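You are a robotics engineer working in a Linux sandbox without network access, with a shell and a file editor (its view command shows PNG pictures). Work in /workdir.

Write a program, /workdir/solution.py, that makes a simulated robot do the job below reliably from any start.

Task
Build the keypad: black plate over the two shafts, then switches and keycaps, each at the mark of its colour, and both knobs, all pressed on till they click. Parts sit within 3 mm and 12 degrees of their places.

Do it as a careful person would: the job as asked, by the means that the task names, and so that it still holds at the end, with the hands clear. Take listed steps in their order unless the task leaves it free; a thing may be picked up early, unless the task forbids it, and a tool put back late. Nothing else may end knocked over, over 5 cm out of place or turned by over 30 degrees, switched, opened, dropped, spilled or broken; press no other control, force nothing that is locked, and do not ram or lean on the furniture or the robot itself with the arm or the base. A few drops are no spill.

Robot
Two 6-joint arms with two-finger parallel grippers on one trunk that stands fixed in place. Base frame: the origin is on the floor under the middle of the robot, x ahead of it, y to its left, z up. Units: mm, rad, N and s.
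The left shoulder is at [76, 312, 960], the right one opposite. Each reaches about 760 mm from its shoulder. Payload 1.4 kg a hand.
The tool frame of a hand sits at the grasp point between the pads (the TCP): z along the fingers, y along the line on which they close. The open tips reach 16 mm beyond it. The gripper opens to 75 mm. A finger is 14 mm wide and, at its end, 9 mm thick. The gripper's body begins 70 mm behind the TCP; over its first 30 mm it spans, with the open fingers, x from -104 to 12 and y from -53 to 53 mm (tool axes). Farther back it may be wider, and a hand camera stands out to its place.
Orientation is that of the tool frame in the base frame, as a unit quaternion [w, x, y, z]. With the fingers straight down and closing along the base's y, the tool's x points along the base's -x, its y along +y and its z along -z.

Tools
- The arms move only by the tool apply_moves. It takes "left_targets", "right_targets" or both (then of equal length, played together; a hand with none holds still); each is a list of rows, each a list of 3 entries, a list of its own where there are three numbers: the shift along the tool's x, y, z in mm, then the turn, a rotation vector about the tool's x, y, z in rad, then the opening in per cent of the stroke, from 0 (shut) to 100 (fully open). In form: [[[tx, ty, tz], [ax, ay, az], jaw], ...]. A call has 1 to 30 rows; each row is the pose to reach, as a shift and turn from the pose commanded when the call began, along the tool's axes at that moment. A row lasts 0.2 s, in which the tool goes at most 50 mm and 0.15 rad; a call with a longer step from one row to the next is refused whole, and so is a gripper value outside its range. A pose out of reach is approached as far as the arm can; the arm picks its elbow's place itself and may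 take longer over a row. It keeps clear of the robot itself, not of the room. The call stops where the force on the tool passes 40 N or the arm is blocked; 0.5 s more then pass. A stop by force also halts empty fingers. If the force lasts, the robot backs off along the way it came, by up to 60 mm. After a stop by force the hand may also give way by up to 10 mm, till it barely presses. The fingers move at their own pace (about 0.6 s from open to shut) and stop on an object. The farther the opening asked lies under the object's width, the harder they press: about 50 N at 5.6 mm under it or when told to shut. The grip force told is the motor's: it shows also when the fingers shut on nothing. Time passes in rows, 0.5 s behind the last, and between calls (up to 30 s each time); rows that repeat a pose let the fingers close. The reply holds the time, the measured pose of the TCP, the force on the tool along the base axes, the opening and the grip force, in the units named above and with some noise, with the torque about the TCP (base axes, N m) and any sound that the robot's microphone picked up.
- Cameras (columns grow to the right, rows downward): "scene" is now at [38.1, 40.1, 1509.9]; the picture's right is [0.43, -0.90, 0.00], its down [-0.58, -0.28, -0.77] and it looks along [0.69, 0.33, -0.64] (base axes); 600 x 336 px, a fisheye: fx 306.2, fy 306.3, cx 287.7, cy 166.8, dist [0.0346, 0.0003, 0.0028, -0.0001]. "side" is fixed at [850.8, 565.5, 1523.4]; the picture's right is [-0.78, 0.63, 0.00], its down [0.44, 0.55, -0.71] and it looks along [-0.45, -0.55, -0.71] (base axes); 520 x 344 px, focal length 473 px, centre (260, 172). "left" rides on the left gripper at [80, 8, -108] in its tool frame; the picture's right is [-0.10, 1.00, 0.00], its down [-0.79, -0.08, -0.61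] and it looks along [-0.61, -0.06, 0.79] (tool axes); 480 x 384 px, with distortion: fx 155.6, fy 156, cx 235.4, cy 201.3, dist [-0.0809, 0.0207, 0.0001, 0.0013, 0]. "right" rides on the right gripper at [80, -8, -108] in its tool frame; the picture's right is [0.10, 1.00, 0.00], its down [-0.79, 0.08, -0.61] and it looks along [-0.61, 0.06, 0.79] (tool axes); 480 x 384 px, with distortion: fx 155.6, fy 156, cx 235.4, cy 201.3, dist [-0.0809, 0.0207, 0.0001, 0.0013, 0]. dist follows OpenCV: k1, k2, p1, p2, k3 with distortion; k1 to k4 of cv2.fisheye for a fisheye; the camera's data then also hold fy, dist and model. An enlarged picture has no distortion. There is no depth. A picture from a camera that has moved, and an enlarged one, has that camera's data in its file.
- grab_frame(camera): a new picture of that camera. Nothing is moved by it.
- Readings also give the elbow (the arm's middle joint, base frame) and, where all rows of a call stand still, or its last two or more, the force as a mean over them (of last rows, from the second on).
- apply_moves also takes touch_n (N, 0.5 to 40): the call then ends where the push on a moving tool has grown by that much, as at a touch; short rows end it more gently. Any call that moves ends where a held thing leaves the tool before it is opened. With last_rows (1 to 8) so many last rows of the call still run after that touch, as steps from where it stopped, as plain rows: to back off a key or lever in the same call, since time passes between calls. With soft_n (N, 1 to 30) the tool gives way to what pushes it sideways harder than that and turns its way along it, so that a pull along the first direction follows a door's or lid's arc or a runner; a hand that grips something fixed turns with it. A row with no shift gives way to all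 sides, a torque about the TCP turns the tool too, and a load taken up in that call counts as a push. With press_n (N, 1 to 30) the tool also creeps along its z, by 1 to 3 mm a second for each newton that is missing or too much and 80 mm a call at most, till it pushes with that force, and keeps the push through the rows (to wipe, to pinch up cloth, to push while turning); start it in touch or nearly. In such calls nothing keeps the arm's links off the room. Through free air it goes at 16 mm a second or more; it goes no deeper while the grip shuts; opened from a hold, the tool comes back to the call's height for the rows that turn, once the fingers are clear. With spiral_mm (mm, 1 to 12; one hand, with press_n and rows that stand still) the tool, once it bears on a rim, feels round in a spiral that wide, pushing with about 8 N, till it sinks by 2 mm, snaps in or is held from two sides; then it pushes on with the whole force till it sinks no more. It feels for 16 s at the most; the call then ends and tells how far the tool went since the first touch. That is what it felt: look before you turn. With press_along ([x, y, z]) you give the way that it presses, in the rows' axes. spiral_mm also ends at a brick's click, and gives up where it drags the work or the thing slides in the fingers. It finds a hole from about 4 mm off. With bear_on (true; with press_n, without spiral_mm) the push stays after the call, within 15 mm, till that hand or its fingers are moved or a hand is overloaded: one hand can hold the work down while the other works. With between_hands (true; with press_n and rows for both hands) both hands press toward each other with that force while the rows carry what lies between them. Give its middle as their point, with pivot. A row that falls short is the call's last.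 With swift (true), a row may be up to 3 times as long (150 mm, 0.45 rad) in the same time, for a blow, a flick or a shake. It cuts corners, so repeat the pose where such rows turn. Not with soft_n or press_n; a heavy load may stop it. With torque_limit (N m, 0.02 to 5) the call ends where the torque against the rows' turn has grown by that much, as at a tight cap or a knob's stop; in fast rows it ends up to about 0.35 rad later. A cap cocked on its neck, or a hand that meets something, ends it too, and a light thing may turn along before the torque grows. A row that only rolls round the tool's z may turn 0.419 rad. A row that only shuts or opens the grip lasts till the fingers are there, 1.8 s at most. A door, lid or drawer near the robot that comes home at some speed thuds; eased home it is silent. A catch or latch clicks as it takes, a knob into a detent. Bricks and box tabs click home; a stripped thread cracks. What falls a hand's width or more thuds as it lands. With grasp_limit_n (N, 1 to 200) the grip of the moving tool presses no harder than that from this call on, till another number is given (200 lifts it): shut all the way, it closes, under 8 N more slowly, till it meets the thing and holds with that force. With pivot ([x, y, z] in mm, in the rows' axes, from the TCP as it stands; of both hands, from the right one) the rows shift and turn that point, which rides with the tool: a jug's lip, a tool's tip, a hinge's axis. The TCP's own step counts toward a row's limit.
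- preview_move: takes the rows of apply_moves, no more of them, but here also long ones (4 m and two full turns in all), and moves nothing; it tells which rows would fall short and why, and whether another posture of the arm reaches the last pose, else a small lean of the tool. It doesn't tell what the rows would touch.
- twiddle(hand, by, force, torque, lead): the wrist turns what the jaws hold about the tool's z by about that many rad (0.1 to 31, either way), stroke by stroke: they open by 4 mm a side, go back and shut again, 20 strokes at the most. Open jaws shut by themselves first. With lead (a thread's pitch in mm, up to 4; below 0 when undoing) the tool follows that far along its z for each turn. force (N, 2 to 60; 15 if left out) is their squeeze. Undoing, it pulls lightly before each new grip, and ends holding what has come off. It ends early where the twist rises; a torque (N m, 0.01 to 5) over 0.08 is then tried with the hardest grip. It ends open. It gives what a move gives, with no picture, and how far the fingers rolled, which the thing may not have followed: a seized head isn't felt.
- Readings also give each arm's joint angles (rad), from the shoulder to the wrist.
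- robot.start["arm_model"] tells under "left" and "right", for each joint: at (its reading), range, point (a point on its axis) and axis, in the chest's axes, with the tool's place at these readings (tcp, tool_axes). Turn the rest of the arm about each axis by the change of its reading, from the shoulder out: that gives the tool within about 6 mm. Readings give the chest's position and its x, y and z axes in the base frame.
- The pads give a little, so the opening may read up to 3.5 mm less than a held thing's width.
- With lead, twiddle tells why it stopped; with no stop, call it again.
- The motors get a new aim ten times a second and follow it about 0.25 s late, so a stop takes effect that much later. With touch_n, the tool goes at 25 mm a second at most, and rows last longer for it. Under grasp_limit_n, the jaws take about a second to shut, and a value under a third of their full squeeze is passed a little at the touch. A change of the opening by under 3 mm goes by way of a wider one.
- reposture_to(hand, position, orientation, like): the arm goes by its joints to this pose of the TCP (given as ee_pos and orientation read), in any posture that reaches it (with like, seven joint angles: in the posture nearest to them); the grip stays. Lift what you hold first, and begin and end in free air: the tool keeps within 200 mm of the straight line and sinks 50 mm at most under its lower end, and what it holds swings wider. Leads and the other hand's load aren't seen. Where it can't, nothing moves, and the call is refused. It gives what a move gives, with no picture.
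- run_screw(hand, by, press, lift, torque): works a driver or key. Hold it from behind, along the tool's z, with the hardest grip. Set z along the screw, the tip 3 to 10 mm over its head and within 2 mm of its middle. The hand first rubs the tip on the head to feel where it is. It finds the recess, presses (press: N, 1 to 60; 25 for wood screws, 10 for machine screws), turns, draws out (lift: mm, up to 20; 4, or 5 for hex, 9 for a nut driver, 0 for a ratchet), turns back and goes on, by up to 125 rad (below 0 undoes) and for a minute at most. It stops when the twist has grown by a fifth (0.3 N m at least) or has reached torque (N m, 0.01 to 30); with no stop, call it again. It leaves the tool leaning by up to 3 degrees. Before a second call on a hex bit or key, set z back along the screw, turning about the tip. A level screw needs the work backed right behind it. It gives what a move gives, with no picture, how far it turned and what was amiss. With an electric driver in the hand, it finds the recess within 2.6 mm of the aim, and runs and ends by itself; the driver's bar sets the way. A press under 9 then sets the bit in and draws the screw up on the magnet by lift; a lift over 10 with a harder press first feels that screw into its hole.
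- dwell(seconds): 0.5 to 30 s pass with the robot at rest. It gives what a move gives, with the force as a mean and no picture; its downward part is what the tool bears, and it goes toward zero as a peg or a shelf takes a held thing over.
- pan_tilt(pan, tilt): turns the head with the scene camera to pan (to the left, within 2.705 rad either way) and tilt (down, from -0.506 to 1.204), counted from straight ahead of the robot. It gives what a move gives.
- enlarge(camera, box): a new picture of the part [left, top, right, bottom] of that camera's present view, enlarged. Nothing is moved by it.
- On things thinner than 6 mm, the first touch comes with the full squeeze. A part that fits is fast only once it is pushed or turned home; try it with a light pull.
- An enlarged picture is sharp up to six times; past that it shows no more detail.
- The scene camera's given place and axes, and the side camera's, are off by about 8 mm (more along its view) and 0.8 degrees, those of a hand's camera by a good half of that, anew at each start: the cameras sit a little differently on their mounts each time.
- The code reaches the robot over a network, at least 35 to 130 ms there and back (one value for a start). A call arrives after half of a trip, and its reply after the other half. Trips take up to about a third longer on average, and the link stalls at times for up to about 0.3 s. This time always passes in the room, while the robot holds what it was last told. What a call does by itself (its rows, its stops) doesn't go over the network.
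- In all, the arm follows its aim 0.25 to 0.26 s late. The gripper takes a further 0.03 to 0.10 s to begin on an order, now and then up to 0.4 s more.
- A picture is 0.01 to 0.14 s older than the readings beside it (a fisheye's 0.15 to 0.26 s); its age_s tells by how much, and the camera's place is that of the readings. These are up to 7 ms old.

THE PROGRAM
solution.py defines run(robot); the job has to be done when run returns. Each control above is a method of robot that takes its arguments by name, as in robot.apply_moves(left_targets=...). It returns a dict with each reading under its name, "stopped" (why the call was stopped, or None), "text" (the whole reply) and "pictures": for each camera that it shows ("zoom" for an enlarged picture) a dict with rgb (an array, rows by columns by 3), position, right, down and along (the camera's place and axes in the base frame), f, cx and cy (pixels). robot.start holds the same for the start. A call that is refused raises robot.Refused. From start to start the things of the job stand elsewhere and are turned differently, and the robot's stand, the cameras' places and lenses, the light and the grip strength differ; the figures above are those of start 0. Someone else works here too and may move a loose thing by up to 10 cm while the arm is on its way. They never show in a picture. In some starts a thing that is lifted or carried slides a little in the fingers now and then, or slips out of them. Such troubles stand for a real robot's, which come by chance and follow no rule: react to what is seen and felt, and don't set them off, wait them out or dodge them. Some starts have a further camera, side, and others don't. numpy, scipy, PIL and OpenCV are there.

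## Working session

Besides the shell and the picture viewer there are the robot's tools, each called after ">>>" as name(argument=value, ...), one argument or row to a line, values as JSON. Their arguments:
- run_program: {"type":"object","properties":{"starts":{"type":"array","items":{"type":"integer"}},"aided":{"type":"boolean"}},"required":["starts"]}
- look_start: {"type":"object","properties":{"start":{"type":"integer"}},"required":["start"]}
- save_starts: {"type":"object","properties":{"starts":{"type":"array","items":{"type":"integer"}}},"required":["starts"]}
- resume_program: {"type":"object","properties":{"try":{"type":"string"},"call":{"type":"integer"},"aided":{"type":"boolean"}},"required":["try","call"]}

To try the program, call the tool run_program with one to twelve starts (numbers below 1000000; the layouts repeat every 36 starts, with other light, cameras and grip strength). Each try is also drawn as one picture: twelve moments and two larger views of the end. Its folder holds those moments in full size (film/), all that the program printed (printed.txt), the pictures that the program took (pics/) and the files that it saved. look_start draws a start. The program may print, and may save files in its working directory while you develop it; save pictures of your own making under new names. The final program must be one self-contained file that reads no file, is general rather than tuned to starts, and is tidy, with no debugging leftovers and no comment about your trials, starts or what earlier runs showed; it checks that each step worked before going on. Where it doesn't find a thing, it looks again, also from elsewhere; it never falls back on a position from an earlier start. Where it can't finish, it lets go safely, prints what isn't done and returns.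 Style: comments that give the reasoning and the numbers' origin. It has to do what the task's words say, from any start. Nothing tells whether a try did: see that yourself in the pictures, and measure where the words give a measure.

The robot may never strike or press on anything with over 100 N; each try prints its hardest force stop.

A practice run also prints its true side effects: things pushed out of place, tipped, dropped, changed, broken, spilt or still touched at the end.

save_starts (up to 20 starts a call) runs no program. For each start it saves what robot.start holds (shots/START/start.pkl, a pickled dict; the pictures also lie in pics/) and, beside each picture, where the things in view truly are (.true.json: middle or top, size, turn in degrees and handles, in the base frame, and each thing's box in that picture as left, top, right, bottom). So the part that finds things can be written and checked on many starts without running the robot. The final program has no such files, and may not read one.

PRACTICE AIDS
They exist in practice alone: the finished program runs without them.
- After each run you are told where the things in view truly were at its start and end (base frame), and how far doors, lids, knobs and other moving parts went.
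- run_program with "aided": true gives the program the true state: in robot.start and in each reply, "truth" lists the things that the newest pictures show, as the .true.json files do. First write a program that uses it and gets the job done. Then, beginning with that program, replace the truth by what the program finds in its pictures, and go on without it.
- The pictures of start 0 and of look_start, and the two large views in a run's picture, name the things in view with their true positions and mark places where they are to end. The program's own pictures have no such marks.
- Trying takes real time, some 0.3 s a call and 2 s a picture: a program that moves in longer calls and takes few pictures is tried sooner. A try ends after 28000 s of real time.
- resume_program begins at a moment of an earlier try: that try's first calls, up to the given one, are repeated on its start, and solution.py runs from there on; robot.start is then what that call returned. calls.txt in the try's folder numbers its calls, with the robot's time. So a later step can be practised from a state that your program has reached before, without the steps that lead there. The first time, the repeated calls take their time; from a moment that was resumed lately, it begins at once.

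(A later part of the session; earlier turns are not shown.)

```bash
cd /workdir; cat src/c_vision.py src/d_arm.py
```

```text
# ------------------------------------------------------------------ pictures

def ramp(values, low, high):
    return np.clip((values - low) / (high - low), 0, 1)


def likeness(rgb, paint):
    """How much colours look like a paint; it falls by about 1 across that paint's edge."""
    rgb = np.asarray(rgb, np.float32)
    if paint == "any":
        return 2 * np.log(rgb.mean(-1).clip(0) + 15)
    if paint == "pale":
        # Wood and the four colours all lack one primary, white and steel do not.
        return 1.2 * np.log(rgb.min(-1).clip(0) + 15)
    if paint == "dark":
        # Low for black and for its grey sheen, high for wood even in shadow, and for white.
        return -1.5 * np.log((rgb[..., 0] - 0.6 * rgb[..., 2]).clip(0) + 12)
    hsv = cv2.cvtColor(rgb.reshape(-1, 1, 3).clip(0, 255) / 255, cv2.COLOR_RGB2HSV).reshape(rgb.shape)
    hue, saturation = (hsv[..., 0] + 60) % 360 - 60, hsv[..., 1]
    # Hue outlasts shade and glare. The wood's is 25 to 31 degrees and the warm-lit white's
    # saturation up to 0.32, which sets the bounds for red and yellow.
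    rise, fall, least = {"red": ((-30, -15), (19, 12), 0.35), "yellow": ((30, 38), (75, 62), 0.35),
                         "green": ((60, 85), (185, 165), 0.15), "blue": ((180, 200), (270, 250), 0.1)}[paint]
    return (ramp(hue, *rise) * ramp(hue, *fall) * ramp(saturation, least, least + 0.15)
            * ramp(hsv[..., 2], 0.04, 0.1))


class View:
    """An enlarged (so undistorted) picture and the pose of its camera."""

    def __init__(self, picture, pose):
        self.rgb = cv2.GaussianBlur(picture["rgb"].astype(np.float32), (0, 0), 0.6)
        self.focal = picture["f"]
        self.centre = np.array([picture["cx"], picture["cy"]]) - 0.5
        self.size = np.array(self.rgb.shape[1::-1])
        self.pose = pose
        self.mask = functools.cache(self.paint_mask)

    @property
    def eye(self):
        return self.pose[:3, 3]

    def pixels(self, points):
        local = carry(inverse(self.pose), points)
        return local[..., :2] / np.maximum(local[..., 2:], 1) * self.focal + self.centre

    def shows(self, points, border=0):
        pixels = self.pixels(points)
        return ((pixels >= border) & (pixels <= self.size - 1 - border)).all(-1)

    def on_level(self, pixels, z):
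        """Where the rays through these pixels meet the level plane at height z."""
        flat = (np.asarray(pixels, float) - self.centre) / self.focal
        rays = np.concatenate([flat, np.ones(flat.shape[:-1] + (1,))], -1) @ self.pose[:3, :3].T
        return self.eye + rays * (z - self.eye[2]) / np.minimum(rays[..., 2:], -1e-3)

    def at_height(self, points, z):
        """The points at height z that are seen in line with these."""
        return self.on_level(self.pixels(points), z)

    def colours(self, pixels):
        return np.stack([map_coordinates(self.rgb[..., k], [pixels[..., 1], pixels[..., 0]],
                                         order=1, mode="nearest") for k in range(3)], -1)

    def paint_mask(self, paint):
        if paint in COLOURS:
            return likeness(self.rgb, paint) > 0.6
        # White, steel and black are greys, with a saturation under 0.48; wood's is over 0.55.
        brightest = self.rgb.max(-1)
        grey = (self.rgb.min(-1) > 0.52 * brightest) & ~self.mask("blue") & ~self.mask("green")
        if paint == "pale":
            return grey & (brightest > 0.55 * np.percentile(brightest[::4, ::4], 75))
        return grey & (brightest < 125)

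    def painted(self, points, paint):
        """The share of these points at which the picture shows that paint."""
        columns, rows = self.pixels(points).round().astype(int).clip(0, self.size - 1).T
        return self.mask(paint)[rows, columns].mean()

    def blobs(self, paint, z, least, most):
        """The patches of a paint that span least to most mm2 at height z: their middles,
        with x along their length."""
        mask = cv2.morphologyEx(self.mask(paint).astype(np.uint8), cv2.MORPH_OPEN, np.ones((3, 3)))
        found = []
        for contour in cv2.findContours(mask, cv2.RETR_LIST, cv2.CHAIN_APPROX_SIMPLE)[0]:
            hull = cv2.convexHull(contour)
            moments = cv2.moments(hull)
            if moments["m00"] < 12 or cv2.contourArea(contour, oriented=True) > 0:
                continue
            point = self.on_level(np.array([moments["m10"], moments["m01"]]) / moments["m00"], z)
            sight = point - self.eye
            depth = sight @ self.pose[:3, 2]
            pixel_area = (depth / self.focal) ** 2 * depth / np.linalg.norm(sight)
            if least < (moments["m00"] + cv2.arcLength(hull, True) / 2) * pixel_area < most:
                centre, sides, angle = cv2.minAreaRect(self.on_level(hull, z)[:, 0, :2].astype(np.float32))
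                if max(sides) > 100:
                    # Perspective draws a long patch's centroid toward the camera.
                    point[:2] = centre
                found.append(upright(point, (angle + 90 * (sides[1] > sides[0])) * DEG))
        return found


def crossings(planes, starts, ways):
    """The stretch (first, last) of each line start + t * way that lies in a convex block."""
    heights = starts @ planes[:, :3].T + planes[:, 3]
    slopes = ways @ planes[:, :3].T
    times = -heights / np.where(abs(slopes) < 1e-9, 1e-9, slopes)
    entering = slopes < -1e-9
    return np.where(entering, times, -np.inf).max(1), np.where(entering, np.inf, times).min(1)


def in_sight(points, eye, others):
    """Which of the points none of the other shapes hides."""
    clear = np.ones(len(points), bool)
    for shape, pose in others:
        starts = carry(inverse(pose), points)
        ways = unit(carry(inverse(pose), eye) - starts)
        for planes in shape.blocks:
            enter, leave = crossings(planes, starts, ways)
            clear &= leave < np.maximum(enter, 1.0)
    return clear


def outline(shape, pose, view, others):
    """The shape's edge points that the view should show, and the outward direction at each."""
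    points, tangents, first, second, paints, owners = shape.edges
    eye = carry(inverse(pose), view.eye)
    sights = unit(eye - points)
    chosen = np.flatnonzero((((sights * first).sum(1) > 0) != ((sights * second).sum(1) > 0))
                            & view.shows(carry(pose, points), 4))
    outward = unit(np.cross(tangents[chosen], sights[chosen]))
    outward *= np.sign((outward * (first + second)[chosen]).sum(1))[:, None]
    clear = np.ones(len(chosen), bool)
    for other, other_pose in [(shape, pose), *others]:
        relative = inverse(other_pose) @ pose
        for side in (-0.7, 0.7):
            starts = carry(relative, points[chosen] + side * outward)
            ways = unit(carry(relative, eye) - starts)
            for k, (planes, paint) in enumerate(zip(other.blocks, other.paints)):
                enter, leave = crossings(planes, starts, ways)
                hit = (enter < leave) & ~((other_pose is pose) & (owners[chosen] == k))
                # Hidden behind that block, or lost against it for having the same paint.
                clear &= ~(hit & ((leave > 1.0) | ((side > 0) & (paints[chosen] == paint))))
    return chosen[clear], outward[clear]


def find_edges(shape, pose, view, others, reach):
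    """Seeks each outline point's edge within reach (mm) across it.

    Gives the points (shape's frame), the normals of the planes through the camera and the
    edges found (base frame), each point's mm per pixel, and how distinct its edge is."""
    chosen, outward = outline(shape, pose, view, others)
    points, tangents, paints = shape.edges[0][chosen], shape.edges[1][chosen], shape.edges[4][chosen]
    if not len(chosen):
        return points, points, np.zeros(0), np.zeros(0)
    pixels = view.pixels(carry(pose, points))
    along = unit(view.pixels(carry(pose, points + 0.1 * tangents)) - pixels)
    across = along[:, ::-1] * (1, -1)
    across *= np.sign((across * (view.pixels(carry(pose, points + 0.1 * outward)) - pixels)).sum(1))[:, None]
    scales = (carry(pose, points) - view.eye) @ view.pose[:3, 2] / view.focal
    limits = np.maximum(reach / scales, 2.0)
    steps = np.arange(-np.ceil(limits.max()) - 4, np.ceil(limits.max()) + 4.1, 0.5)
    lines = pixels[:, None] + across[:, None] * steps[:, None]
    profiles = np.mean([view.colours(lines + k * along[:, None]) for k in (-1.5, 0, 1.5)], 0)
    likes = np.zeros(profiles.shape[:2])
    for paint in set(paints):
        likes[paints == paint] = likeness(profiles[paints == paint], paint)
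    falls, middles = likes[:, 4:-12] - likes[:, 12:-4], steps[8:-8]
    falls[paints == "any"] = abs(falls[paints == "any"])
    if shape.glossy:
        # A face that mirrors something loses its paint; then any sharp change counts, but less.
        logs = np.log(profiles.clip(0) + 15)
        change = np.linalg.norm(logs[:, 4:-12] - logs[:, 12:-4], axis=-1)
        falls = np.where(falls > -0.2, np.maximum(falls, 0.55 * np.tanh(1.8 * change - 0.15)), falls)
    nearness = 1 - 0.4 * (middles / limits[:, None]) ** 2
    best = np.where(nearness >= 0.6, np.tanh(1.3 * falls) * nearness, -9).argmax(1)
    rows = np.arange(len(best))[:, None]
    # The edge lies where the colour changes fastest; that is free of the paints' thresholds.
    window = best[:, None] + 8 + np.arange(-4, 5)
    contrast = unit(profiles[rows, window[:, :1] - 1] - profiles[rows, window[:, -1:] + 1])
    slopes = ((profiles[rows, window - 1] - profiles[rows, window + 1]) * contrast).sum(-1)
    weights = (slopes - 0.5 * slopes.max(1, keepdims=True)).clip(1e-6)
    found = pixels + across * ((steps[window] * weights).sum(1) / weights.sum(1))[:, None]
    rays = np.c_[(found - view.centre) / view.focal, np.ones(len(found))]
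    normals = unit(np.cross(rays, np.c_[along, np.zeros(len(found))])) @ view.pose[:3, :3].T
    return points, normals, scales, ramp(falls[rows[:, 0], best], 0.12, 0.45)


def track(shape, guess, views, others, spread, reaches):
    """Fits a shape's pose to the views' edges, searching ever more narrowly.

    spread is how far the guess may be off (three turns, three shifts, in the shape's frame).
    Gives the pose and the share of the outline that then lies on edges."""
    pose, share = guess, 0.0
    stiffness = 1 / np.asarray(spread, float) ** 2
    for reach in reaches:
        found = [find_edges(shape, pose, view, others, reach) for view in views]
        points, normals, scales, distinct = (np.concatenate(column) for column in zip(*found))
        if len(points) < 8:
            return pose, 0.0
        eyes = np.concatenate([np.tile(view.eye, (len(edges[0]), 1)) for view, edges in zip(views, found)])
        # Neighbouring points err alike, so each is trusted to 0.25 mm or a pixel only.
        noise = np.hypot(0.25, scales)
        for _ in range(5):
            misses = ((carry(pose, points) - eyes) * normals).sum(1)
            local = normals @ pose[:3, :3]
            slopes = np.c_[np.cross(points, local), local]
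            weights = distinct / noise ** 2 / (1 + (misses / np.maximum(reach / 3, 0.7 * scales)) ** 2)
            step = np.linalg.solve(slopes.T * weights @ slopes + np.diag(stiffness),
                                   -slopes.T @ (weights * misses) - stiffness * to_vector(inverse(guess) @ pose))
            pose = pose @ from_vector(step)
        share = np.mean(distinct * (abs(misses) < np.maximum(0.35, scales)))
    return pose, share



# ------------------------------------------------------------------ the arms

def camera_pose(picture):
    pose = shift(*picture["position"])
    axes = np.array([picture["right"], picture["down"], picture["along"]]).T
    pose[:3, :3] = Rotation.from_matrix(axes).as_matrix()
    return pose


def box_round(lens, local):
    """The box of a hand camera's picture that holds these points (camera's frame), up to the
    sharp six times enlarged."""
    local = np.array(local, float)
    local[:, 2] = np.maximum(local[:, 2], 0.4 * np.hypot(local[:, 0], local[:, 1]))
    matrix = np.array([[lens["f"], 0, lens["cx"]], [0, lens["fy"], lens["cy"]], [0, 0, 1]])
    pixels = cv2.projectPoints(local[None], np.zeros(3), np.zeros(3), matrix, np.array(lens["dist"], float))[0]
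    size = np.array(lens["rgb"].shape[1::-1], float)
    pixels = pixels.reshape(-1, 2).clip(0, size)
    half = size / 2 * np.clip((np.ptp(pixels, axis=0) / size).max(), 1 / 6, 1)
    middle = np.clip((pixels.min(0) + pixels.max(0)) / 2, half, size - half)
    return [int(round(value)) for value in (*(middle - half), *(middle + half))]


def hand_pose(position, heading, tilt):
    """Fingers down but leaning by tilt toward heading, closing level; the camera trails."""
    return upright(position, heading) @ turn("y", np.pi - tilt)


def heading_of(hand):
    return yaw_of(hand) + np.pi


def tilt_of(hand):
    return np.arctan2(-hand[2, 0], -hand[2, 2])


class Arm:
    """One arm. Its poses are true ones: the read pose, put right by the joints' offsets."""

    # Lengths and ranges from robot.start["arm_model"]: azimuth, shoulder, elbow (0 is
    # straight), pitch, yaw, roll. The azimuth is kept to the front and the arm's own side.
    UPPER, FORE, WRIST, BEND = 264.0, 252.3, 73.6, 0.2402
    LOW = np.array([-1.9, -1.536, 0.0, -1.536, -1.536, -2.059])
    HIGH = np.array([1.9, 2.059, 2.814, 1.536, 1.536, 2.059])
    TO_TCP = shift(44, 0, 166.6)
    STROKE = 75.0
    # The joints' springs in N mm/rad, from the torque read against their lag under a push.
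    STIFFNESS = np.array([80, 90, 80, 20, 20, 20]) * 1e3

    def __init__(self, robot, hand):
        self.robot, self.hand = robot, hand
        self.side = 1 if hand == "left" else -1
        self.root = np.array(robot.start["chest position"]) + (60, 300 * self.side, 0)
        self.offsets, self.frame = np.zeros(6), np.eye(4)
        self.jaw = self.STROKE
        self.calibrated = False
        self.clicks = 0
        self.aim = None
        self.note(robot.start)
        self.lens = robot.start["pictures"][hand]
        self.given_mount = self.mount = inverse(self.read) @ camera_pose(self.lens)

    def note(self, reply):
        w, x, y, z = reply[f"{self.hand}_orientation"]
        self.read = self.frame @ shift(*reply[f"{self.hand}_ee_pos"])
        self.read[:3, :3] = Rotation.from_quat([x, y, z, w]).as_matrix()
        self.opening = reply[f"{self.hand}_grip_width"]
        self.push = reply[f"{self.hand}_wrist_force"][2]
        self.force = np.r_[reply[f"{self.hand}_wrist_force"], reply[f"{self.hand}_wrist_torque"]]  # DBG
        return reply

    def call(self, control, **arguments):
        try:
            reply = control(**arguments)
        except self.robot.Refused as refusal:
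            raise Setback(f"a call was refused: {refusal}") from refusal
        # A part snaps as it catches, and pops if it is pulled off again.
        heard = str(reply.get("heard"))
        self.clicks += heard.count("snap") + heard.count("click") - heard.count("pop")
        note_truth(reply)  # DBG
        if reply.get("heard") and "pictures" in reply and "zoom" in (reply["pictures"] or {}): log("HEARD in look", heard)  # DBG
        return reply

    def displace(self, way):
        """Shifts the frame in which this arm's places are told."""
        self.root, self.frame, self.read = self.root + way, shift(*way) @ self.frame, shift(*way) @ self.read

    def forward(self, joints):
        azimuth, shoulder, elbow, pitch, yaw, roll = joints
        return (upright(self.root, azimuth) @ shift(20) @ turn("y", shoulder) @ shift(z=self.UPPER)
                @ turn("y", elbow) @ shift(z=self.FORE) @ turn("y", pitch + self.BEND)
                @ shift(z=self.WRIST) @ turn("x", -yaw) @ turn("z", roll) @ self.TO_TCP)

    def solve(self, pose):
        """The joint angles for a pose, and how many mm the arm is short of full stretch."""
        wrist = pose[:3, 3] - pose[:3, :3] @ self.TO_TCP[:3, 3] - self.root
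        azimuth = np.arctan2(wrist[1], wrist[0])
        axes = turn("z", -azimuth)[:3, :3] @ pose[:3, :3]
        slope = np.arctan2(axes[0, 2], axes[2, 2]) % (2 * np.pi)
        out = np.hypot(wrist[0], wrist[1]) - 20 - self.WRIST * np.sin(slope)
        high = wrist[2] - self.WRIST * np.cos(slope)
        span = np.hypot(out, high)
        elbow = np.arccos(np.clip((span ** 2 - self.UPPER ** 2 - self.FORE ** 2)
                                  / (2 * self.UPPER * self.FORE), -1, 1))
        shoulder = np.arctan2(out, high) - np.arctan2(self.FORE * np.sin(elbow),
                                                      self.UPPER + self.FORE * np.cos(elbow))
        joints = [azimuth, shoulder, elbow, slope - shoulder - elbow - self.BEND,
                  np.arcsin(np.clip(axes[1, 2], -1, 1)), np.arctan2(axes[1, 0], axes[1, 1])]
        return np.array(joints), self.UPPER + self.FORE - span

    def strain(self, pose):
        """A cost for a pose near the arm's limits; infinite beyond them. The command has to lie
        up to 10 mm and 3 degrees past the pose, to make up for sag and friction."""
        joints, slack = self.solve(pose)
        joints -= self.offsets
        room = np.delete(np.minimum(joints - self.LOW, self.HIGH - joints), 2).min()
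        room = min(room, self.HIGH[2] - joints[2])
        if slack < 7 or room < 0.05:
            return np.inf
        return 3 * ramp(slack, 28, 7) ** 2 + ramp(room, 0.2, 0.05) ** 2

    def within_reach(self, pose, margin=14):
        """The pose, or one near it: margin mm short of a straight arm, with all joints in range."""
        for _ in range(3):
            lacking = max(0, margin - self.solve(pose)[1])
            pose = shift(*lacking * unit((self.root - pose[:3, 3]) * (1, 1, 0))) @ pose
        joints = self.solve(pose)[0] - self.offsets
        return self.forward(joints.clip(self.LOW + 0.04, self.HIGH - 0.04) + self.offsets)

    def offset(self, pose, offsets):
        joints = self.solve(pose)[0]
        return self.forward(joints + offsets) @ inverse(self.forward(joints)) @ pose

    @property
    def pose(self):
        return self.offset(self.read, self.offsets)

    @property
    def aimed(self):
        return self.pose if self.aim is None else self.offset(self.aim, self.offsets)

    def as_read(self, pose):
        """What the motors will read at a true pose; the second pass takes out the first's error."""
        read = self.offset(pose, -self.offsets)
        return read @ inverse(self.offset(read, self.offsets)) @ pose

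    def rows(self, steps, jaw):
        return {f"{self.hand}_targets": [[step[3:].tolist(), step[:3].tolist(), 100 * jaw / self.STROKE]
                                         for step in steps]}

    def send(self, steps):
        reply = self.note(self.call(self.robot.apply_moves, **self.rows(steps, self.jaw)))
        log("  call", self.hand, len(steps), "at", self.pose[:3, 3], "F", np.array(reply[f"{self.hand}_wrist_force"]), self.opening, remarks(reply), end="")  # DBG
        return reply

    def follow(self, poses, jaw=None, pressing=False):
        """Runs through the poses, a row each. The rows count from the commanded pose, but are
        reckoned from the read one: so every call also makes up for the sag that has built up.
        While the tool bears on something they are reckoned from the aim, lest the push build up.
        False if a row was out of reach, which ends the move."""
        self.jaw = self.jaw if jaw is None else float(np.clip(jaw, 0, self.STROKE))
        origin, reads = self.read if self.aim is None else self.aim, [self.as_read(pose) for pose in poses]
        self.aim = None
        for first in range(0, len(reads), 30):
            rows = reads[first:first + 30]
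            reply = self.send([to_vector(inverse(origin) @ read) for read in rows])
            origin = rows[-1]
            log("     miss", pv(shift(*(self.read[:3, 3] - origin[:3, 3])) @ from_vector(np.r_[to_vector(inverse(origin) @ self.read)[:3], 0, 0, 0])))  # DBG
            if pressing: keep("press", (self.hand, origin, self.read, self.force))  # DBG
            if reply["stopped"]:
                raise Setback(f"the {self.hand} arm stopped: {reply['stopped']}")
            if "out of reach" in reply["text"]:
                return False
        # In free air, friction shows as a push of 4 N at the most.
        blocked = self.push > 5 and self.read[2, 3] > origin[2, 3] + 1
        self.aim = origin if pressing or blocked else None
        return True

    def line(self, goal, pace=30.0, jaw=None):
        """A straight move at pace mm a row, and one more row to settle."""
        self.follow([*straight(self.aimed, goal, pace), goal], jaw)

    def press(self, goal, force, hop=0):
        """Goes gently to goal, by way of a point hop mm over it, and aims past it as far as it
        takes to push down with this force. Aiming straight down would also shove outward, as
        shoulder and elbow give way. At over 4 mm a row the touch would be a knock."""
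        joints = self.solve(goal)[0]
        levers = np.array([self.forward(joints + 1e-3 * step)[2, 3] - goal[2, 3] for step in np.eye(6)]) / 1e-3
        aim = self.forward(joints - force * levers / self.STIFFNESS)
        if hop:
            top = self.within_reach(shift(z=hop) @ goal, 4)
            lead = [*straight(self.aimed, top, 15), top, *straight(top, goal, 3)]
        else:
            lead = straight(self.pose, goal, 3) if self.aim is None else [self.aimed]
        self.follow([*lead, *straight(lead[-1], aim, 4), aim], pressing=True)

    def feel(self, goal):
        """Lowers the hand to a touch near goal: till it pushes clearly, or pushes a little and
        5 mm more bring it no lower. Gives its pose there; the links bend by 0.15 mm a newton."""
        for depth in range(4, 35, 5):
            before = self.pose[2, 3]
            self.press(shift(z=-depth) @ goal, 0.5)
            if self.push > 8 or depth > 4 and self.push > 3.5 and self.pose[2, 3] > before - 1:
                touch = shift(z=0.15 * self.push) @ self.pose
                self.ease()
                return touch
        raise Setback(f"the {self.hand} hand finds nothing under it")

    def ease(self):
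        """Takes the push back without moving: a sideways pull of a few N levers a keycap off."""
        self.line(shift(z=-1) @ self.pose, 8)

    def swing(self, start, goal):
        """Poses from start to goal by even turns of the joints, which stay in range that way.
        Where that would dip under the straight line, they are raised to it."""
        first, last = self.solve(self.as_read(start))[0], self.solve(self.as_read(goal))[0]
        for count in itertools.count(2):
            poses = []
            for part in np.linspace(0, 1, count + 1):
                eased = part - 0.5 * np.sin(2 * np.pi * part) / (2 * np.pi)
                pose = self.forward(first + eased * (last - first) + self.offsets)
                pose[2, 3] = max(pose[2, 3], start[2, 3] + eased * (goal[2, 3] - start[2, 3]))
                poses.append(self.within_reach(pose, 4))
            poses[0], poses[-1] = start, goal
            steps = np.array([to_vector(inverse(a) @ b) for a, b in zip(poses, poses[1:])])
            # A row may go 50 mm and 0.15 rad.
            if np.linalg.norm(steps[:, 3:], axis=1).max() < 44 and np.linalg.norm(steps[:, :3], axis=1).max() < 0.135:
                return poses[1:]

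    def allowed(self, pose, jaw):
        """Whether the robot lets the hand come down to a pose; it keeps it off its own body."""
        top = self.within_reach(shift(z=max(0, self.root[2] - pose[2, 3])) @ pose)
        steps = [to_vector(inverse(self.read) @ self.as_read(row)) for row in [*self.swing(self.pose, top)[:-1][::4], top, pose]]
        reply = self.call(self.robot.preview_move, **self.rows(steps, jaw))
        log("  allowed?", pose[:3, 3], reply["text"][:200])  # DBG
        return "body" not in reply["text"]

    def grip(self, jaw):
        """Moves the fingers alone. The least shift in the rows would jolt the joints."""
        self.jaw = float(np.clip(jaw, 0, self.STROKE))
        self.send([np.zeros(6)] * 4)

    def look(self, points):
        """A view from the hand's camera that holds these points."""
        local = carry(inverse(self.pose @ self.mount), points)
        picture = self.call(self.robot.enlarge, camera=self.hand, box=box_round(self.lens, local))["pictures"]["zoom"]
        # The arm has gone on settling since its last reply.
        self.read = self.frame @ camera_pose(picture) @ inverse(self.given_mount)
        return View(picture, self.pose @ self.mount)

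    def fingers(self):
        return finger_shape(self.opening), self.pose

    def see_fingertips(self):
        """The camera's place on the gripper as the open fingertips show it: (share, mount)."""
        view = self.look(carry(self.pose, box_corners((2, -55, -19), (8, 55, 18))))
        tips, share = track(finger_shape(self.STROKE), self.pose, [view], [],
                            (0.002, 0.002, 0.008, 6, 6, 6), (9, 5, 2, 1, 0.6))
        log("tips", pv(inverse(self.pose) @ tips), share, sketch(view, finger_shape(75), tips, sc=1))  # DBG
        return share, inverse(tips) @ view.pose

    def fit_offsets(self, sights, known, doubt):
        """Fits the joints' offsets to sights of the case: (read pose, case in the camera's frame).
        Gives the case's pose, a small turn for the camera's mount, and the worst miss in mm."""
        def misses(x):
            case, tweak = upright(x[6:9], x[9]), from_vector(np.r_[x[10:], 0, 0, 0])
            return np.array([to_vector(inverse(case) @ self.offset(read, x[:6]) @ tweak @ self.mount @ seen)
                             for read, seen in sights])

        # A sight is good to 0.3 degrees and, as the arm bends, to 1.5 mm. The shoulder and elbow
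        # read within a degree, the wrist within three, and the mount is turned by half a degree.
        expected = np.r_[np.zeros(6), known[:3, 3], yaw_of(known), 0, 0, 0]
        spread = np.r_[0.01, 0.015, 0.015, 0.05, 0.05, 0.05, doubt, doubt, doubt, doubt / 500, 0.008, 0.008, 0.008]
        x = least_squares(lambda x: np.r_[(misses(x) / np.repeat((0.005, 1.5), 3)).ravel(), (x - expected) / spread],
                          expected, x_scale=spread).x
        self.offsets = x[:6]
        log("cal", x[:6] / DEG, x[6:9], x[9] / DEG, x[10:] / DEG, abs(misses(x)[:, 3:]).max(), abs(misses(x)[:, :3]).max() / DEG)  # DBG
        return upright(x[6:9], x[9]), from_vector(np.r_[x[10:], 0, 0, 0]), abs(misses(x)[:, 3:]).max()
```

```bash
cd /workdir; cat src/e_survey.py src/f_bench.py src/g_plan.py
```

```text
# ------------------------------------------------------------------ finding the things

def join(pictures):
    """One view straight down from the head, out of its enlarged pictures (1.3 px a mm)."""
    pose = shift(*pictures[0]["position"]) @ turn("z", -np.pi / 2) @ turn("x", np.pi)
    size, whole = (2000, 1060), {"f": 950.0, "cx": 1000.0, "cy": 1120.0}
    total, weight = 0.0, 1e-6

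    def matrix(lens):
        return np.array([[lens["f"], 0, lens["cx"] - 0.5], [0, lens["f"], lens["cy"] - 0.5], [0, 0, 1]])

    for picture in pictures:
        warp = matrix(picture) @ camera_pose(picture)[:3, :3].T @ pose[:3, :3] @ np.linalg.inv(matrix(whole))
        rows, columns = (np.minimum(np.arange(n), np.arange(n)[::-1]) for n in picture["rgb"].shape[:2])
        layers = np.dstack([picture["rgb"], np.minimum.outer(rows, columns)]).astype(np.float32)
        layers = cv2.warpPerspective(layers, warp, size, flags=cv2.INTER_CUBIC | cv2.WARP_INVERSE_MAP)
        inside = layers[..., 3:].clip(0)
        total, weight = total + layers[..., :3] * inside, weight + inside
    return View({**whole, "rgb": (total / weight).clip(0, 255)}, pose)


def fit_case(view, order, guess, others, lean=0.02):
    """The marks first, since no other edge can be taken for theirs; then the whole outline.
    Where the hand hides most of the marks, the outline alone does better."""
    spread = (lean, lean, 0.05, 8, 8, 8)
    pose, _ = track(case_shape(order, True), guess, [view], others, spread, (9, 5, 2.5))
    fit = track(case_shape(order), pose, [view], others, spread, (2.5, 1.2, 0.6))
    for start in (guess, pose):
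        if fit[1] < 0.97:
            other = track(case_shape(order), start, [view], others, spread, (5, 4, 2.5, 1.2, 0.6))
            fit = max(fit, other, key=lambda option: option[1])
    return fit


def find_case(view, z, orders, others=(), fitted=(), lean=0.02):
    """The case's pose and the order of its marks, or None. Any two patches may be marks; their
    spacing gives the distance, so z need only be near. Rows of four and three are tried first.
    The other shapes and the parts fitted on the case may hide some of it."""
    patches = {colour: [blob[:3, 3] for blob in view.blobs(colour, z, 40, 520)] for colour in COLOURS}
    guesses = []
    for order, (i, j) in itertools.product(orders, itertools.combinations(range(4), 2)):
        for first, second in itertools.product(patches[order[i]], patches[order[j]]):
            way = (second - first) / (SOCKET_X[j] - SOCKET_X[i])
            scale = np.linalg.norm(way)
            if 0.7 < scale < 1.4:
                count = sum(any(np.linalg.norm(first + way * (x - SOCKET_X[i]) - patch) < 5
                                for patch in patches[colour]) for x, colour in zip(SOCKET_X, order))
                pose = upright(view.eye + (first - view.eye) / scale, np.arctan2(way[1], way[0]))
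                guesses.append((count + (j - i) / 4, order, pose @ shift(-SOCKET_X[i], -MARK_Y)))
    fits = [(*fit_case(view, order, pose, [*others, *((part.shape, pose @ part.seat) for part in fitted)], lean), order)
            for _, order, pose in sorted(guesses, key=lambda guess: -guess[0])[:4]]
    pose, share, order = max(fits, key=lambda fit: fit[1], default=(None, 0, None))
    return (pose, order) if share > 0.75 else None


def recognise(view, part, blob, level, others, play=3.0):
    """Fits a part that stands upright, about level high, to a patch of its paint.
    Gives the best pose and the share of the outline that bears it out."""
    point = view.at_height(blob[:3, 3], level + part.middle) - part.middle * UP
    spread = (0.01, 0.01, 0.3, 6, 6, play)
    yaws = yaw_of(blob) + np.array([0, 30, 60] if part.turns == 4 else [0]) * DEG
    reaches = (8, 5, 3) if part.kind == "plate" else (3, 2)
    fits = [track(part.shape, upright(point, yaw), [view], others, spread, reaches) for yaw in yaws]
    pose, _ = max(fits, key=lambda fit: fit[1])
    pose, share = track(part.shape, pose, [view], others, spread, (1.5, 1, 0.6))
    if part.kind == "knob":
        # A ring has the same rim, but not the same middle.
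        share *= 0.4 + 0.6 * view.painted(carry(pose, circle(2, part.middle, 8)), "pale")
    return pose, share


def patches_of(view, part, level):
    least, most = (3000, 9000) if part.kind == "plate" else (90, 750)
    return view.blobs(part.paint, level + part.middle, least, most)


# ------------------------------------------------------------------ what is known of the table

# The beam that carries the arms. A hand comes from above, so it counts down to the floor.
BEAM = np.eye(4), (-200, -436, 0), (163, 436, 863)
# Unknown things near the work, such as folded glasses, are taken to be this high.
CLUTTER_HEIGHT = 42.0
REST_HEIGHT = 12.0


def box_distance(points, pose, low, high):
    local = carry(inverse(pose), points)
    beyond = np.maximum(low - local, local - high)
    return np.linalg.norm(beyond.clip(0), axis=-1) + beyond.max(-1).clip(None, 0)


class Bench:
    """The case, the parts, and whatever else the hands must keep clear of."""

    def __init__(self, case, order):
        self.case, self.order = level_off(case), order
        self.level = case[2, 3] - CASE_HEIGHT
        self.parts = keypad_parts(order)
        self.plate = self.parts[0]
        self.rest = None
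        self.ground = np.zeros((0, 2), np.float32)
        self.mistakes = []
        self.clutter = None

    def switch_under(self, keycap):
        return next(part for part in self.parts if part.name == f"{keycap.paint} switch")

    @property
    def placed(self):
        return [part for part in self.parts if part.placed]

    def fitted(self, without=None):
        return [(part.shape, self.case @ part.seat) for part in self.placed if part is not without]

    def scenery(self, without=None):
        """The shapes that may hide something, with their poses."""
        loose = [(part.shape, part.pose) for part in self.parts
                 if not part.placed and part.pose is not None and part is not without]
        return [(case_shape(self.order), self.case), *self.fitted(without), *loose]

    def boxes(self, without=None):
        boxes = [BEAM, (self.case, CASE_LOW, CASE_HIGH)]
        boxes += [(self.case, (x - 4, -4, 0), (x + 4, 4, 16)) for x in SHAFT_X]
        boxes += [(pose, shape.corners.min(0), shape.corners.max(0)) for shape, pose in self.scenery(without)[1:]]
        if self.rest is not None:
            boxes += [(self.rest, (x - 5, -24, -REST_HEIGHT), (x + 5, 24, 0)) for x in (-60, 60)]
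        return boxes

    def room(self, points, boxes):
        """How far each point is from the nearest thing."""
        gaps = np.min([box_distance(points, *box) for box in boxes], axis=0)
        if self.clutter is None:
            return gaps
        view, spaces = self.clutter
        feet = np.c_[points[:, :2], np.full(len(points), self.level)]
        columns, rows = view.pixels(feet).astype(int).clip(0, view.size - 1).T
        return np.minimum(gaps, np.maximum(spaces[rows, columns], points[:, 2] - self.level - CLUTTER_HEIGHT))

    def map_clutter(self, view):
        """Whatever is neither wood nor a known thing. Glare pales the wood and shade darkens it,
        but only other things are both paler and darker."""
        hue, saturation, value = cv2.cvtColor(view.rgb / 255, cv2.COLOR_RGB2HSV).transpose(2, 0, 1)
        mask = ((saturation < 0.45) | (abs(hue - 26) > 16)
                | (saturation < 0.72) & (value < 0.6 * np.median(value))).astype(np.uint8)
        for pose, low, high in self.boxes():
            corners = carry(pose, box_corners(np.subtract(low, 7), np.add(high, 7)))
            cv2.fillConvexPoly(mask, cv2.convexHull(view.pixels(corners).astype(np.int32)), 0)
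        mask = cv2.morphologyEx(mask, cv2.MORPH_OPEN, np.ones((3, 3)))
        millimetres = (view.eye[2] - self.level) / view.focal
        self.clutter = view, cv2.distanceTransform(1 - mask, cv2.DIST_L2, 3) * millimetres - 2

    def sightings(self, view, part, others):
        """Where in the view the part may be: (score, pose)."""
        # The marks and the parts already fitted have the same paints.
        taken = [carry(self.case, (x, MARK_Y, 0)) for x in SOCKET_X]
        taken += [carry(self.case @ other.seat, (0, 0, other.middle)) for other in self.placed]
        taken += [carry(self.case, (x, 0, 0)) for x in SOCKET_X]
        found = []
        for blob in patches_of(view, part, self.level):
            if distance(blob, self.case) > 550 or any(
                    np.linalg.norm(view.at_height(blob[:3, 3], point[2]) - point) < 7 for point in taken):
                continue
            local = carry(inverse(self.case), view.at_height(blob[:3, 3], self.case[2, 3] + part.middle))
            if (local[:2] > CASE_LOW[:2]).all() and (local[:2] < CASE_HIGH[:2]).all():
                level, play = self.case[2, 3] + 2, 5
            elif part.kind == "plate":
                level, play = self.level + REST_HEIGHT / 2, 8
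            else:
                level, play = self.level, 3
            pose, share = recognise(view, part, blob, level, others, play)
            if all(name != part.name or distance(pose, place) > 20 for name, place in self.mistakes):
                # The parts are laid out round the case; a look-alike far off is less likely one.
                found.append((share - 0.5 * ramp(distance(pose, self.case), 350, 550), pose))
        return found

    def identify(self, view, parts, others, least):
        """Gives each of these parts the best place that no other part has."""
        seen = {part.name: self.sightings(view, part, others) for part in parts}
        claims = [(score, part, pose) for part in parts for score, pose in seen[part.name]]
        for score, part, pose in sorted(claims, key=lambda claim: -claim[0]):
            if score > least and part.pose is None and all(
                    other.placed or other.pose is None or distance(other.pose, pose) > 13 for other in self.parts):
                part.pose = pose
                log("found", part.name, pv(pose), score)  # DBG
        if self.rest is None and self.plate.pose is not None and not self.plate.placed:
            self.rest = level_off(self.plate.pose)
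        # The table is convex, so it is known to reach as far as any of the things has stood.
        places = [self.case, *(part.pose for part in parts if part.pose is not None
                               and distance(part.pose, self.case) < 400)]
        self.ground = np.vstack([self.ground, [pose[:2, 3] for pose in places]]).astype(np.float32)

    def free_spots(self, part, rank):
        """Places on the table with room for the part and the fingers, the lowest in rank first."""
        hull = cv2.convexHull(self.ground)
        low, high = self.ground.min(0), self.ground.max(0)
        grid = [(x, y, self.level) for x in np.arange(low[0], high[0], 10) for y in np.arange(low[1], high[1], 10)
                if cv2.pointPolygonTest(hull, (float(x), float(y)), True) > -10]
        grid = np.array(grid).reshape(-1, 3)
        room = self.room(grid + 5 * UP, self.boxes(part))
        spots = []
        for index in np.argsort([rank(point) + 6 * max(0, 50 - gap) for point, gap in zip(grid, room)]):
            if room[index] > 28 and box_distance(grid[index], *BEAM) > 110 and all(np.linalg.norm(grid[index] - spot) > 45 for spot in spots):
                spots.append(grid[index])
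        return spots


# ------------------------------------------------------------------ choosing arm and grip

# The fingers lean forward to reach far. Beyond 54 degrees the camera would meet the table,
# and at -30 the gripper's body comes as near to it.
TILTS = np.array([-30, -20, -10, 0, 8, 15, 22, 28, 33, 38, 42, 46, 49, 52, 54]) * DEG
# The fingers open this much wider than a part to take it, and to let it go in its seat.
TAKE_GAP, LEAVE_GAP = 9.0, 4.0
# The cost of putting a part down and taking it again, against 1 for a lean of 38 degrees.
RELAY = 2.5
# Friction holds a part in pads that are this far from square to it.
LEAN, SKEW = 10 * DEG, 20 * DEG


@functools.cache
def hand_points(opening):
    """Points over the fingers, the gripper's body and the camera, in the tool frame."""
    sections = ((PAD_END, -7, 9), (8, -7, 9), (0, -14, 9), (-15, -26, 9), (-32, -47, 14), (-49, -68, 21))
    fingers = [(x, side * (opening / 2 + out), z) for z, back, thick in sections
               for x in np.linspace(back, PAD_HALF, 3) for out in (0, thick) for side in (-1, 1)]
    body = itertools.product(np.linspace(-104, 12, 5), np.linspace(-53, 53, 5), (-70, -100))
    return np.array([*fingers, *body, *box_corners((69, -19, -119), (91, 19, -97))])


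class Grip:
    """A way to hold a standing part: the hand's pose in its frame, heading along its x.
    With skew or lean the pads are not square to its sides."""

    def __init__(self, part, tilt, along=0.0, skew=0.0, lean=0.0):
        # The pads' lowest corner lies behind the part's axis by so much that the patch which they
        # cover is centred on it. Leaning, they go lower, so that both bear.
        hand = hand_pose((0, 0, 0), 0, tilt)
        side = PAD_HALF if tilt >= 0 else -PAD_HALF
        corner = np.array([-side * ramp(abs(tilt), 45 * DEG, 0), 0, part.low])
        self.pose = (shift(along, 0, -part.width / 2 * abs(np.sin(lean))) @ turn("z", skew) @ turn("x", lean)
                     @ shift(*corner - carry(hand, (side, 0, PAD_END))) @ hand)
        self.opening = part.width * (np.cos(skew) + abs(np.sin(skew))) + TAKE_GAP
        self.cost = 1.5 * (skew != 0) + 1.5 * (lean != 0) + abs(along) / 40


class Planner:
    """Weighs the ways to get one part to its seat."""

    def __init__(self, bench, arms, part, failures):
        self.bench, self.arms, self.part, self.failures = bench, arms, part, failures
        self.boxes = bench.boxes(part)
        self.best_seat = functools.cache(lambda arm, grip: self.seat_for(arm, grip.pose))
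        # The plate can also be held toward its ends, which may be all that a hand can get at.
        ways = itertools.product((0, -45, 45, -80, 80), (0, -LEAN, LEAN)) if part.kind == "plate" else [(0, 0)]
        self.grips = [Grip(part, tilt, along, lean=lean) for along, lean in ways for tilt in TILTS]

    def cost(self, arm, hand, opening, boxes, load=np.zeros((0, 3))):
        cost = max(arm.strain(hand), arm.strain(shift(z=15) @ hand))
        if cost == np.inf:
            return cost
        room = self.bench.room(np.vstack([carry(hand, hand_points(opening)), load]), boxes).min()
        # The camera has to see the part too.
        sight = carry(hand, np.linspace((0, 0, 10), arm.mount[:3, 3], 12)[2:])
        hidden = ramp(self.bench.room(sight, boxes).min(), 3, -5)
        tried = sum(other is arm and distance(hand, pose) < 25 and np.trace(inverse(pose) @ hand) > 3.9
                    for other, pose in self.failures)
        return (cost + ((tilt_of(hand) - 12 * DEG) / (26 * DEG)) ** 2 + 2 * hidden + 1.5 * tried
                + ramp(room, 6, 1) + 2 * max(0, 1 - room))

    def seat_for(self, arm, grip):
        """The cheapest pose for the part at its seat, with the hand so placed on it: (cost, seat)."""
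        part, case = self.part, self.bench.case
        # Here the fingertips are meant to come close to the case and the plate.
        boxes = [box for box in self.boxes if box[2][0] < 80 or box is BEAM]
        boxes.append((case, CASE_LOW, np.subtract(CASE_HIGH, (0, 0, 8))))
        # The flatter the hand, the flatter the camera's view of the case.
        flat = 6 * ramp(tilt_of(grip), 28 * DEG, 46 * DEG)
        seats = [(0, seat) for seat in part.turned(part.seat)]
        if part.kind == "plate":
            # Its holes are 4 mm wider than the shafts, so it also goes on with one edge raised.
            seats += [(1.5, seat @ shift(z=5) @ turn("x", side * LEAN)) for _, seat in seats for side in (-1, 1)]
        best = (np.inf, None)
        for extra, seat in seats:
            hand = case @ seat @ grip
            cost = extra + flat + self.cost(arm, hand, part.width + LEAVE_GAP, boxes)
            if cost < best[0]:
                # The case is measured best with its marks in sight.
                others = [(finger_shape(part.width), hand), (part.shape, case @ seat), *self.bench.fitted()]
                marks = carry(case, [(x, MARK_Y, 0) for x in SOCKET_X])
                cost += 1 - in_sight(marks, (hand @ arm.mount)[:3, 3], others).mean()
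                best = min(best, (cost, seat), key=lambda option: option[0])
        return best

    def best_fitter(self):
        """The arm and the grip that suit the seat best."""
        return min(itertools.product(self.arms, self.grips[:len(TILTS)]), key=lambda way: self.best_seat(*way)[0])

    def best_presser(self):
        """The arm and its pose with shut fingers on the middle of the seated part's top."""
        top = carry(self.bench.case @ self.part.seat, (0, 0, self.part.top))
        ways = []
        for arm, turned, tilt in itertools.product(self.arms, (0, -30, 30, -60, 60), TILTS):
            hand = hand_pose((0, 0, 0), np.arctan2(*(top - arm.root)[1::-1]) + turned * DEG, tilt)
            # It is the pads' lowest edge that bears.
            edge = np.copysign(PAD_HALF - 2, tilt) * ramp(abs(tilt), 0, 8 * DEG)
            hand[:3, 3] = top - carry(hand, (edge, 0, PAD_END))
            ways.append((self.cost(arm, hand, 0, self.boxes) + abs(turned) / 200, arm, hand))
        cost, arm, hand = min(ways, key=lambda way: way[0])
        if cost == np.inf:
            raise Setback(f"the seat of the {self.part.name} is out of reach")
        return arm, hand

    def grasps(self, pose, grips):
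        """(cost, arm, grip, hand) for the ways to take the part from this pose, the cheapest first."""
        ways = [(arm, grip, turned @ grip.pose) for arm in self.arms for grip in grips for turned in self.part.turned(pose)]
        ways = [(grip.cost + self.cost(arm, hand, grip.opening, self.boxes), arm, grip, hand) for arm, grip, hand in ways]
        return sorted((way for way in ways if way[0] < np.inf), key=lambda way: way[0])

    def first_allowed(self, ways):
        """The cheapest of these ways; near the beam, the robot has the last word."""
        for way in sorted(ways, key=lambda way: way[0])[:40]:
            cost, arm, grip, hand = way
            if cost < np.inf and (box_distance(hand[:3, 3], *BEAM) > 110 or arm.allowed(hand, grip.opening)):
                return way
        return np.inf, None, None, None

    def to_seat(self, grasps):
        return [(cost + self.best_seat(arm, grip)[0], arm, grip, hand) for cost, arm, grip, hand in grasps]

    def lay_down(self, arm, held):
        """The best pose in which to put the held part on the table: (cost, hand)."""
        part = self.part
        if part.kind == "plate" and self.bench.rest is not None:
            hands = [pose @ inverse(held) for pose in part.turned(self.bench.rest)]
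            return min(((self.cost(arm, hand, part.width + TAKE_GAP, self.boxes), hand) for hand in hands),
                       key=lambda option: option[0])
        fitter, _ = self.best_fitter()
        # Both hands work best some 350 mm from their shoulders.
        spots = self.bench.free_spots(part, lambda spot: max(abs(np.hypot(*(spot - other.root)[:2]) - 350)
                                                             for other in (arm, fitter)))
        best = (np.inf, None)
        for spot in spots[:6]:
            ahead = np.arctan2(*(spot - arm.root)[1::-1])
            poses = [upright(spot, ahead + turned * DEG) for turned in range(-180, 180, 15)]
            costs = [self.cost(arm, pose @ inverse(held), part.width + TAKE_GAP, self.boxes,
                               carry(pose, part.shape.edges[0][::4])) for pose in poses]
            for index in np.argsort(costs)[:1 if part.kind == "knob" else 4]:
                if costs[index] + 0.5 < best[0]:
                    onward = self.to_seat(self.grasps(poses[index], self.grips))
                    cost = costs[index] + min((way[0] for way in onward), default=np.inf)
                    best = min(best, (cost, poses[index] @ inverse(held)), key=lambda option: option[0])
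        return best

    def plan(self):
        """The arm, its pose on the part, and the seat; or no seat, where the part is to be
        put down elsewhere first."""
        part = self.part
        grasps = self.grasps(part.pose, self.grips)
        cost, arm, grip, hand = self.first_allowed(self.to_seat(grasps))
        # The plate has no better place to lie than its rest.
        if cost > RELAY and part.kind != "plate":
            if part.turns == 4:
                grasps += self.grasps(part.pose, [Grip(part, tilt, skew=skew) for tilt in TILTS for skew in (-SKEW, SKEW)])
            first, helper, _, grasp = self.first_allowed(grasps)
            if cost > first + RELAY and cost > first + RELAY + self.lay_down(helper, inverse(grasp) @ part.pose)[0]:
                log("plan relay", part.name, helper.hand, tilt_of(grasp) / DEG, first, "direct", cost)  # DBG
                return helper, grasp, None
        if cost == np.inf:
            raise Setback(f"no hand can bring the {part.name} to its seat")
        log("plan", part.name, arm.hand, tilt_of(hand) / DEG, cost, "seat", self.best_seat(arm, grip)[0], pv(self.best_seat(arm, grip)[1]), grip.pose[0, 3], grip.cost)  # DBG
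        return arm, hand, self.best_seat(arm, grip)[1]
```

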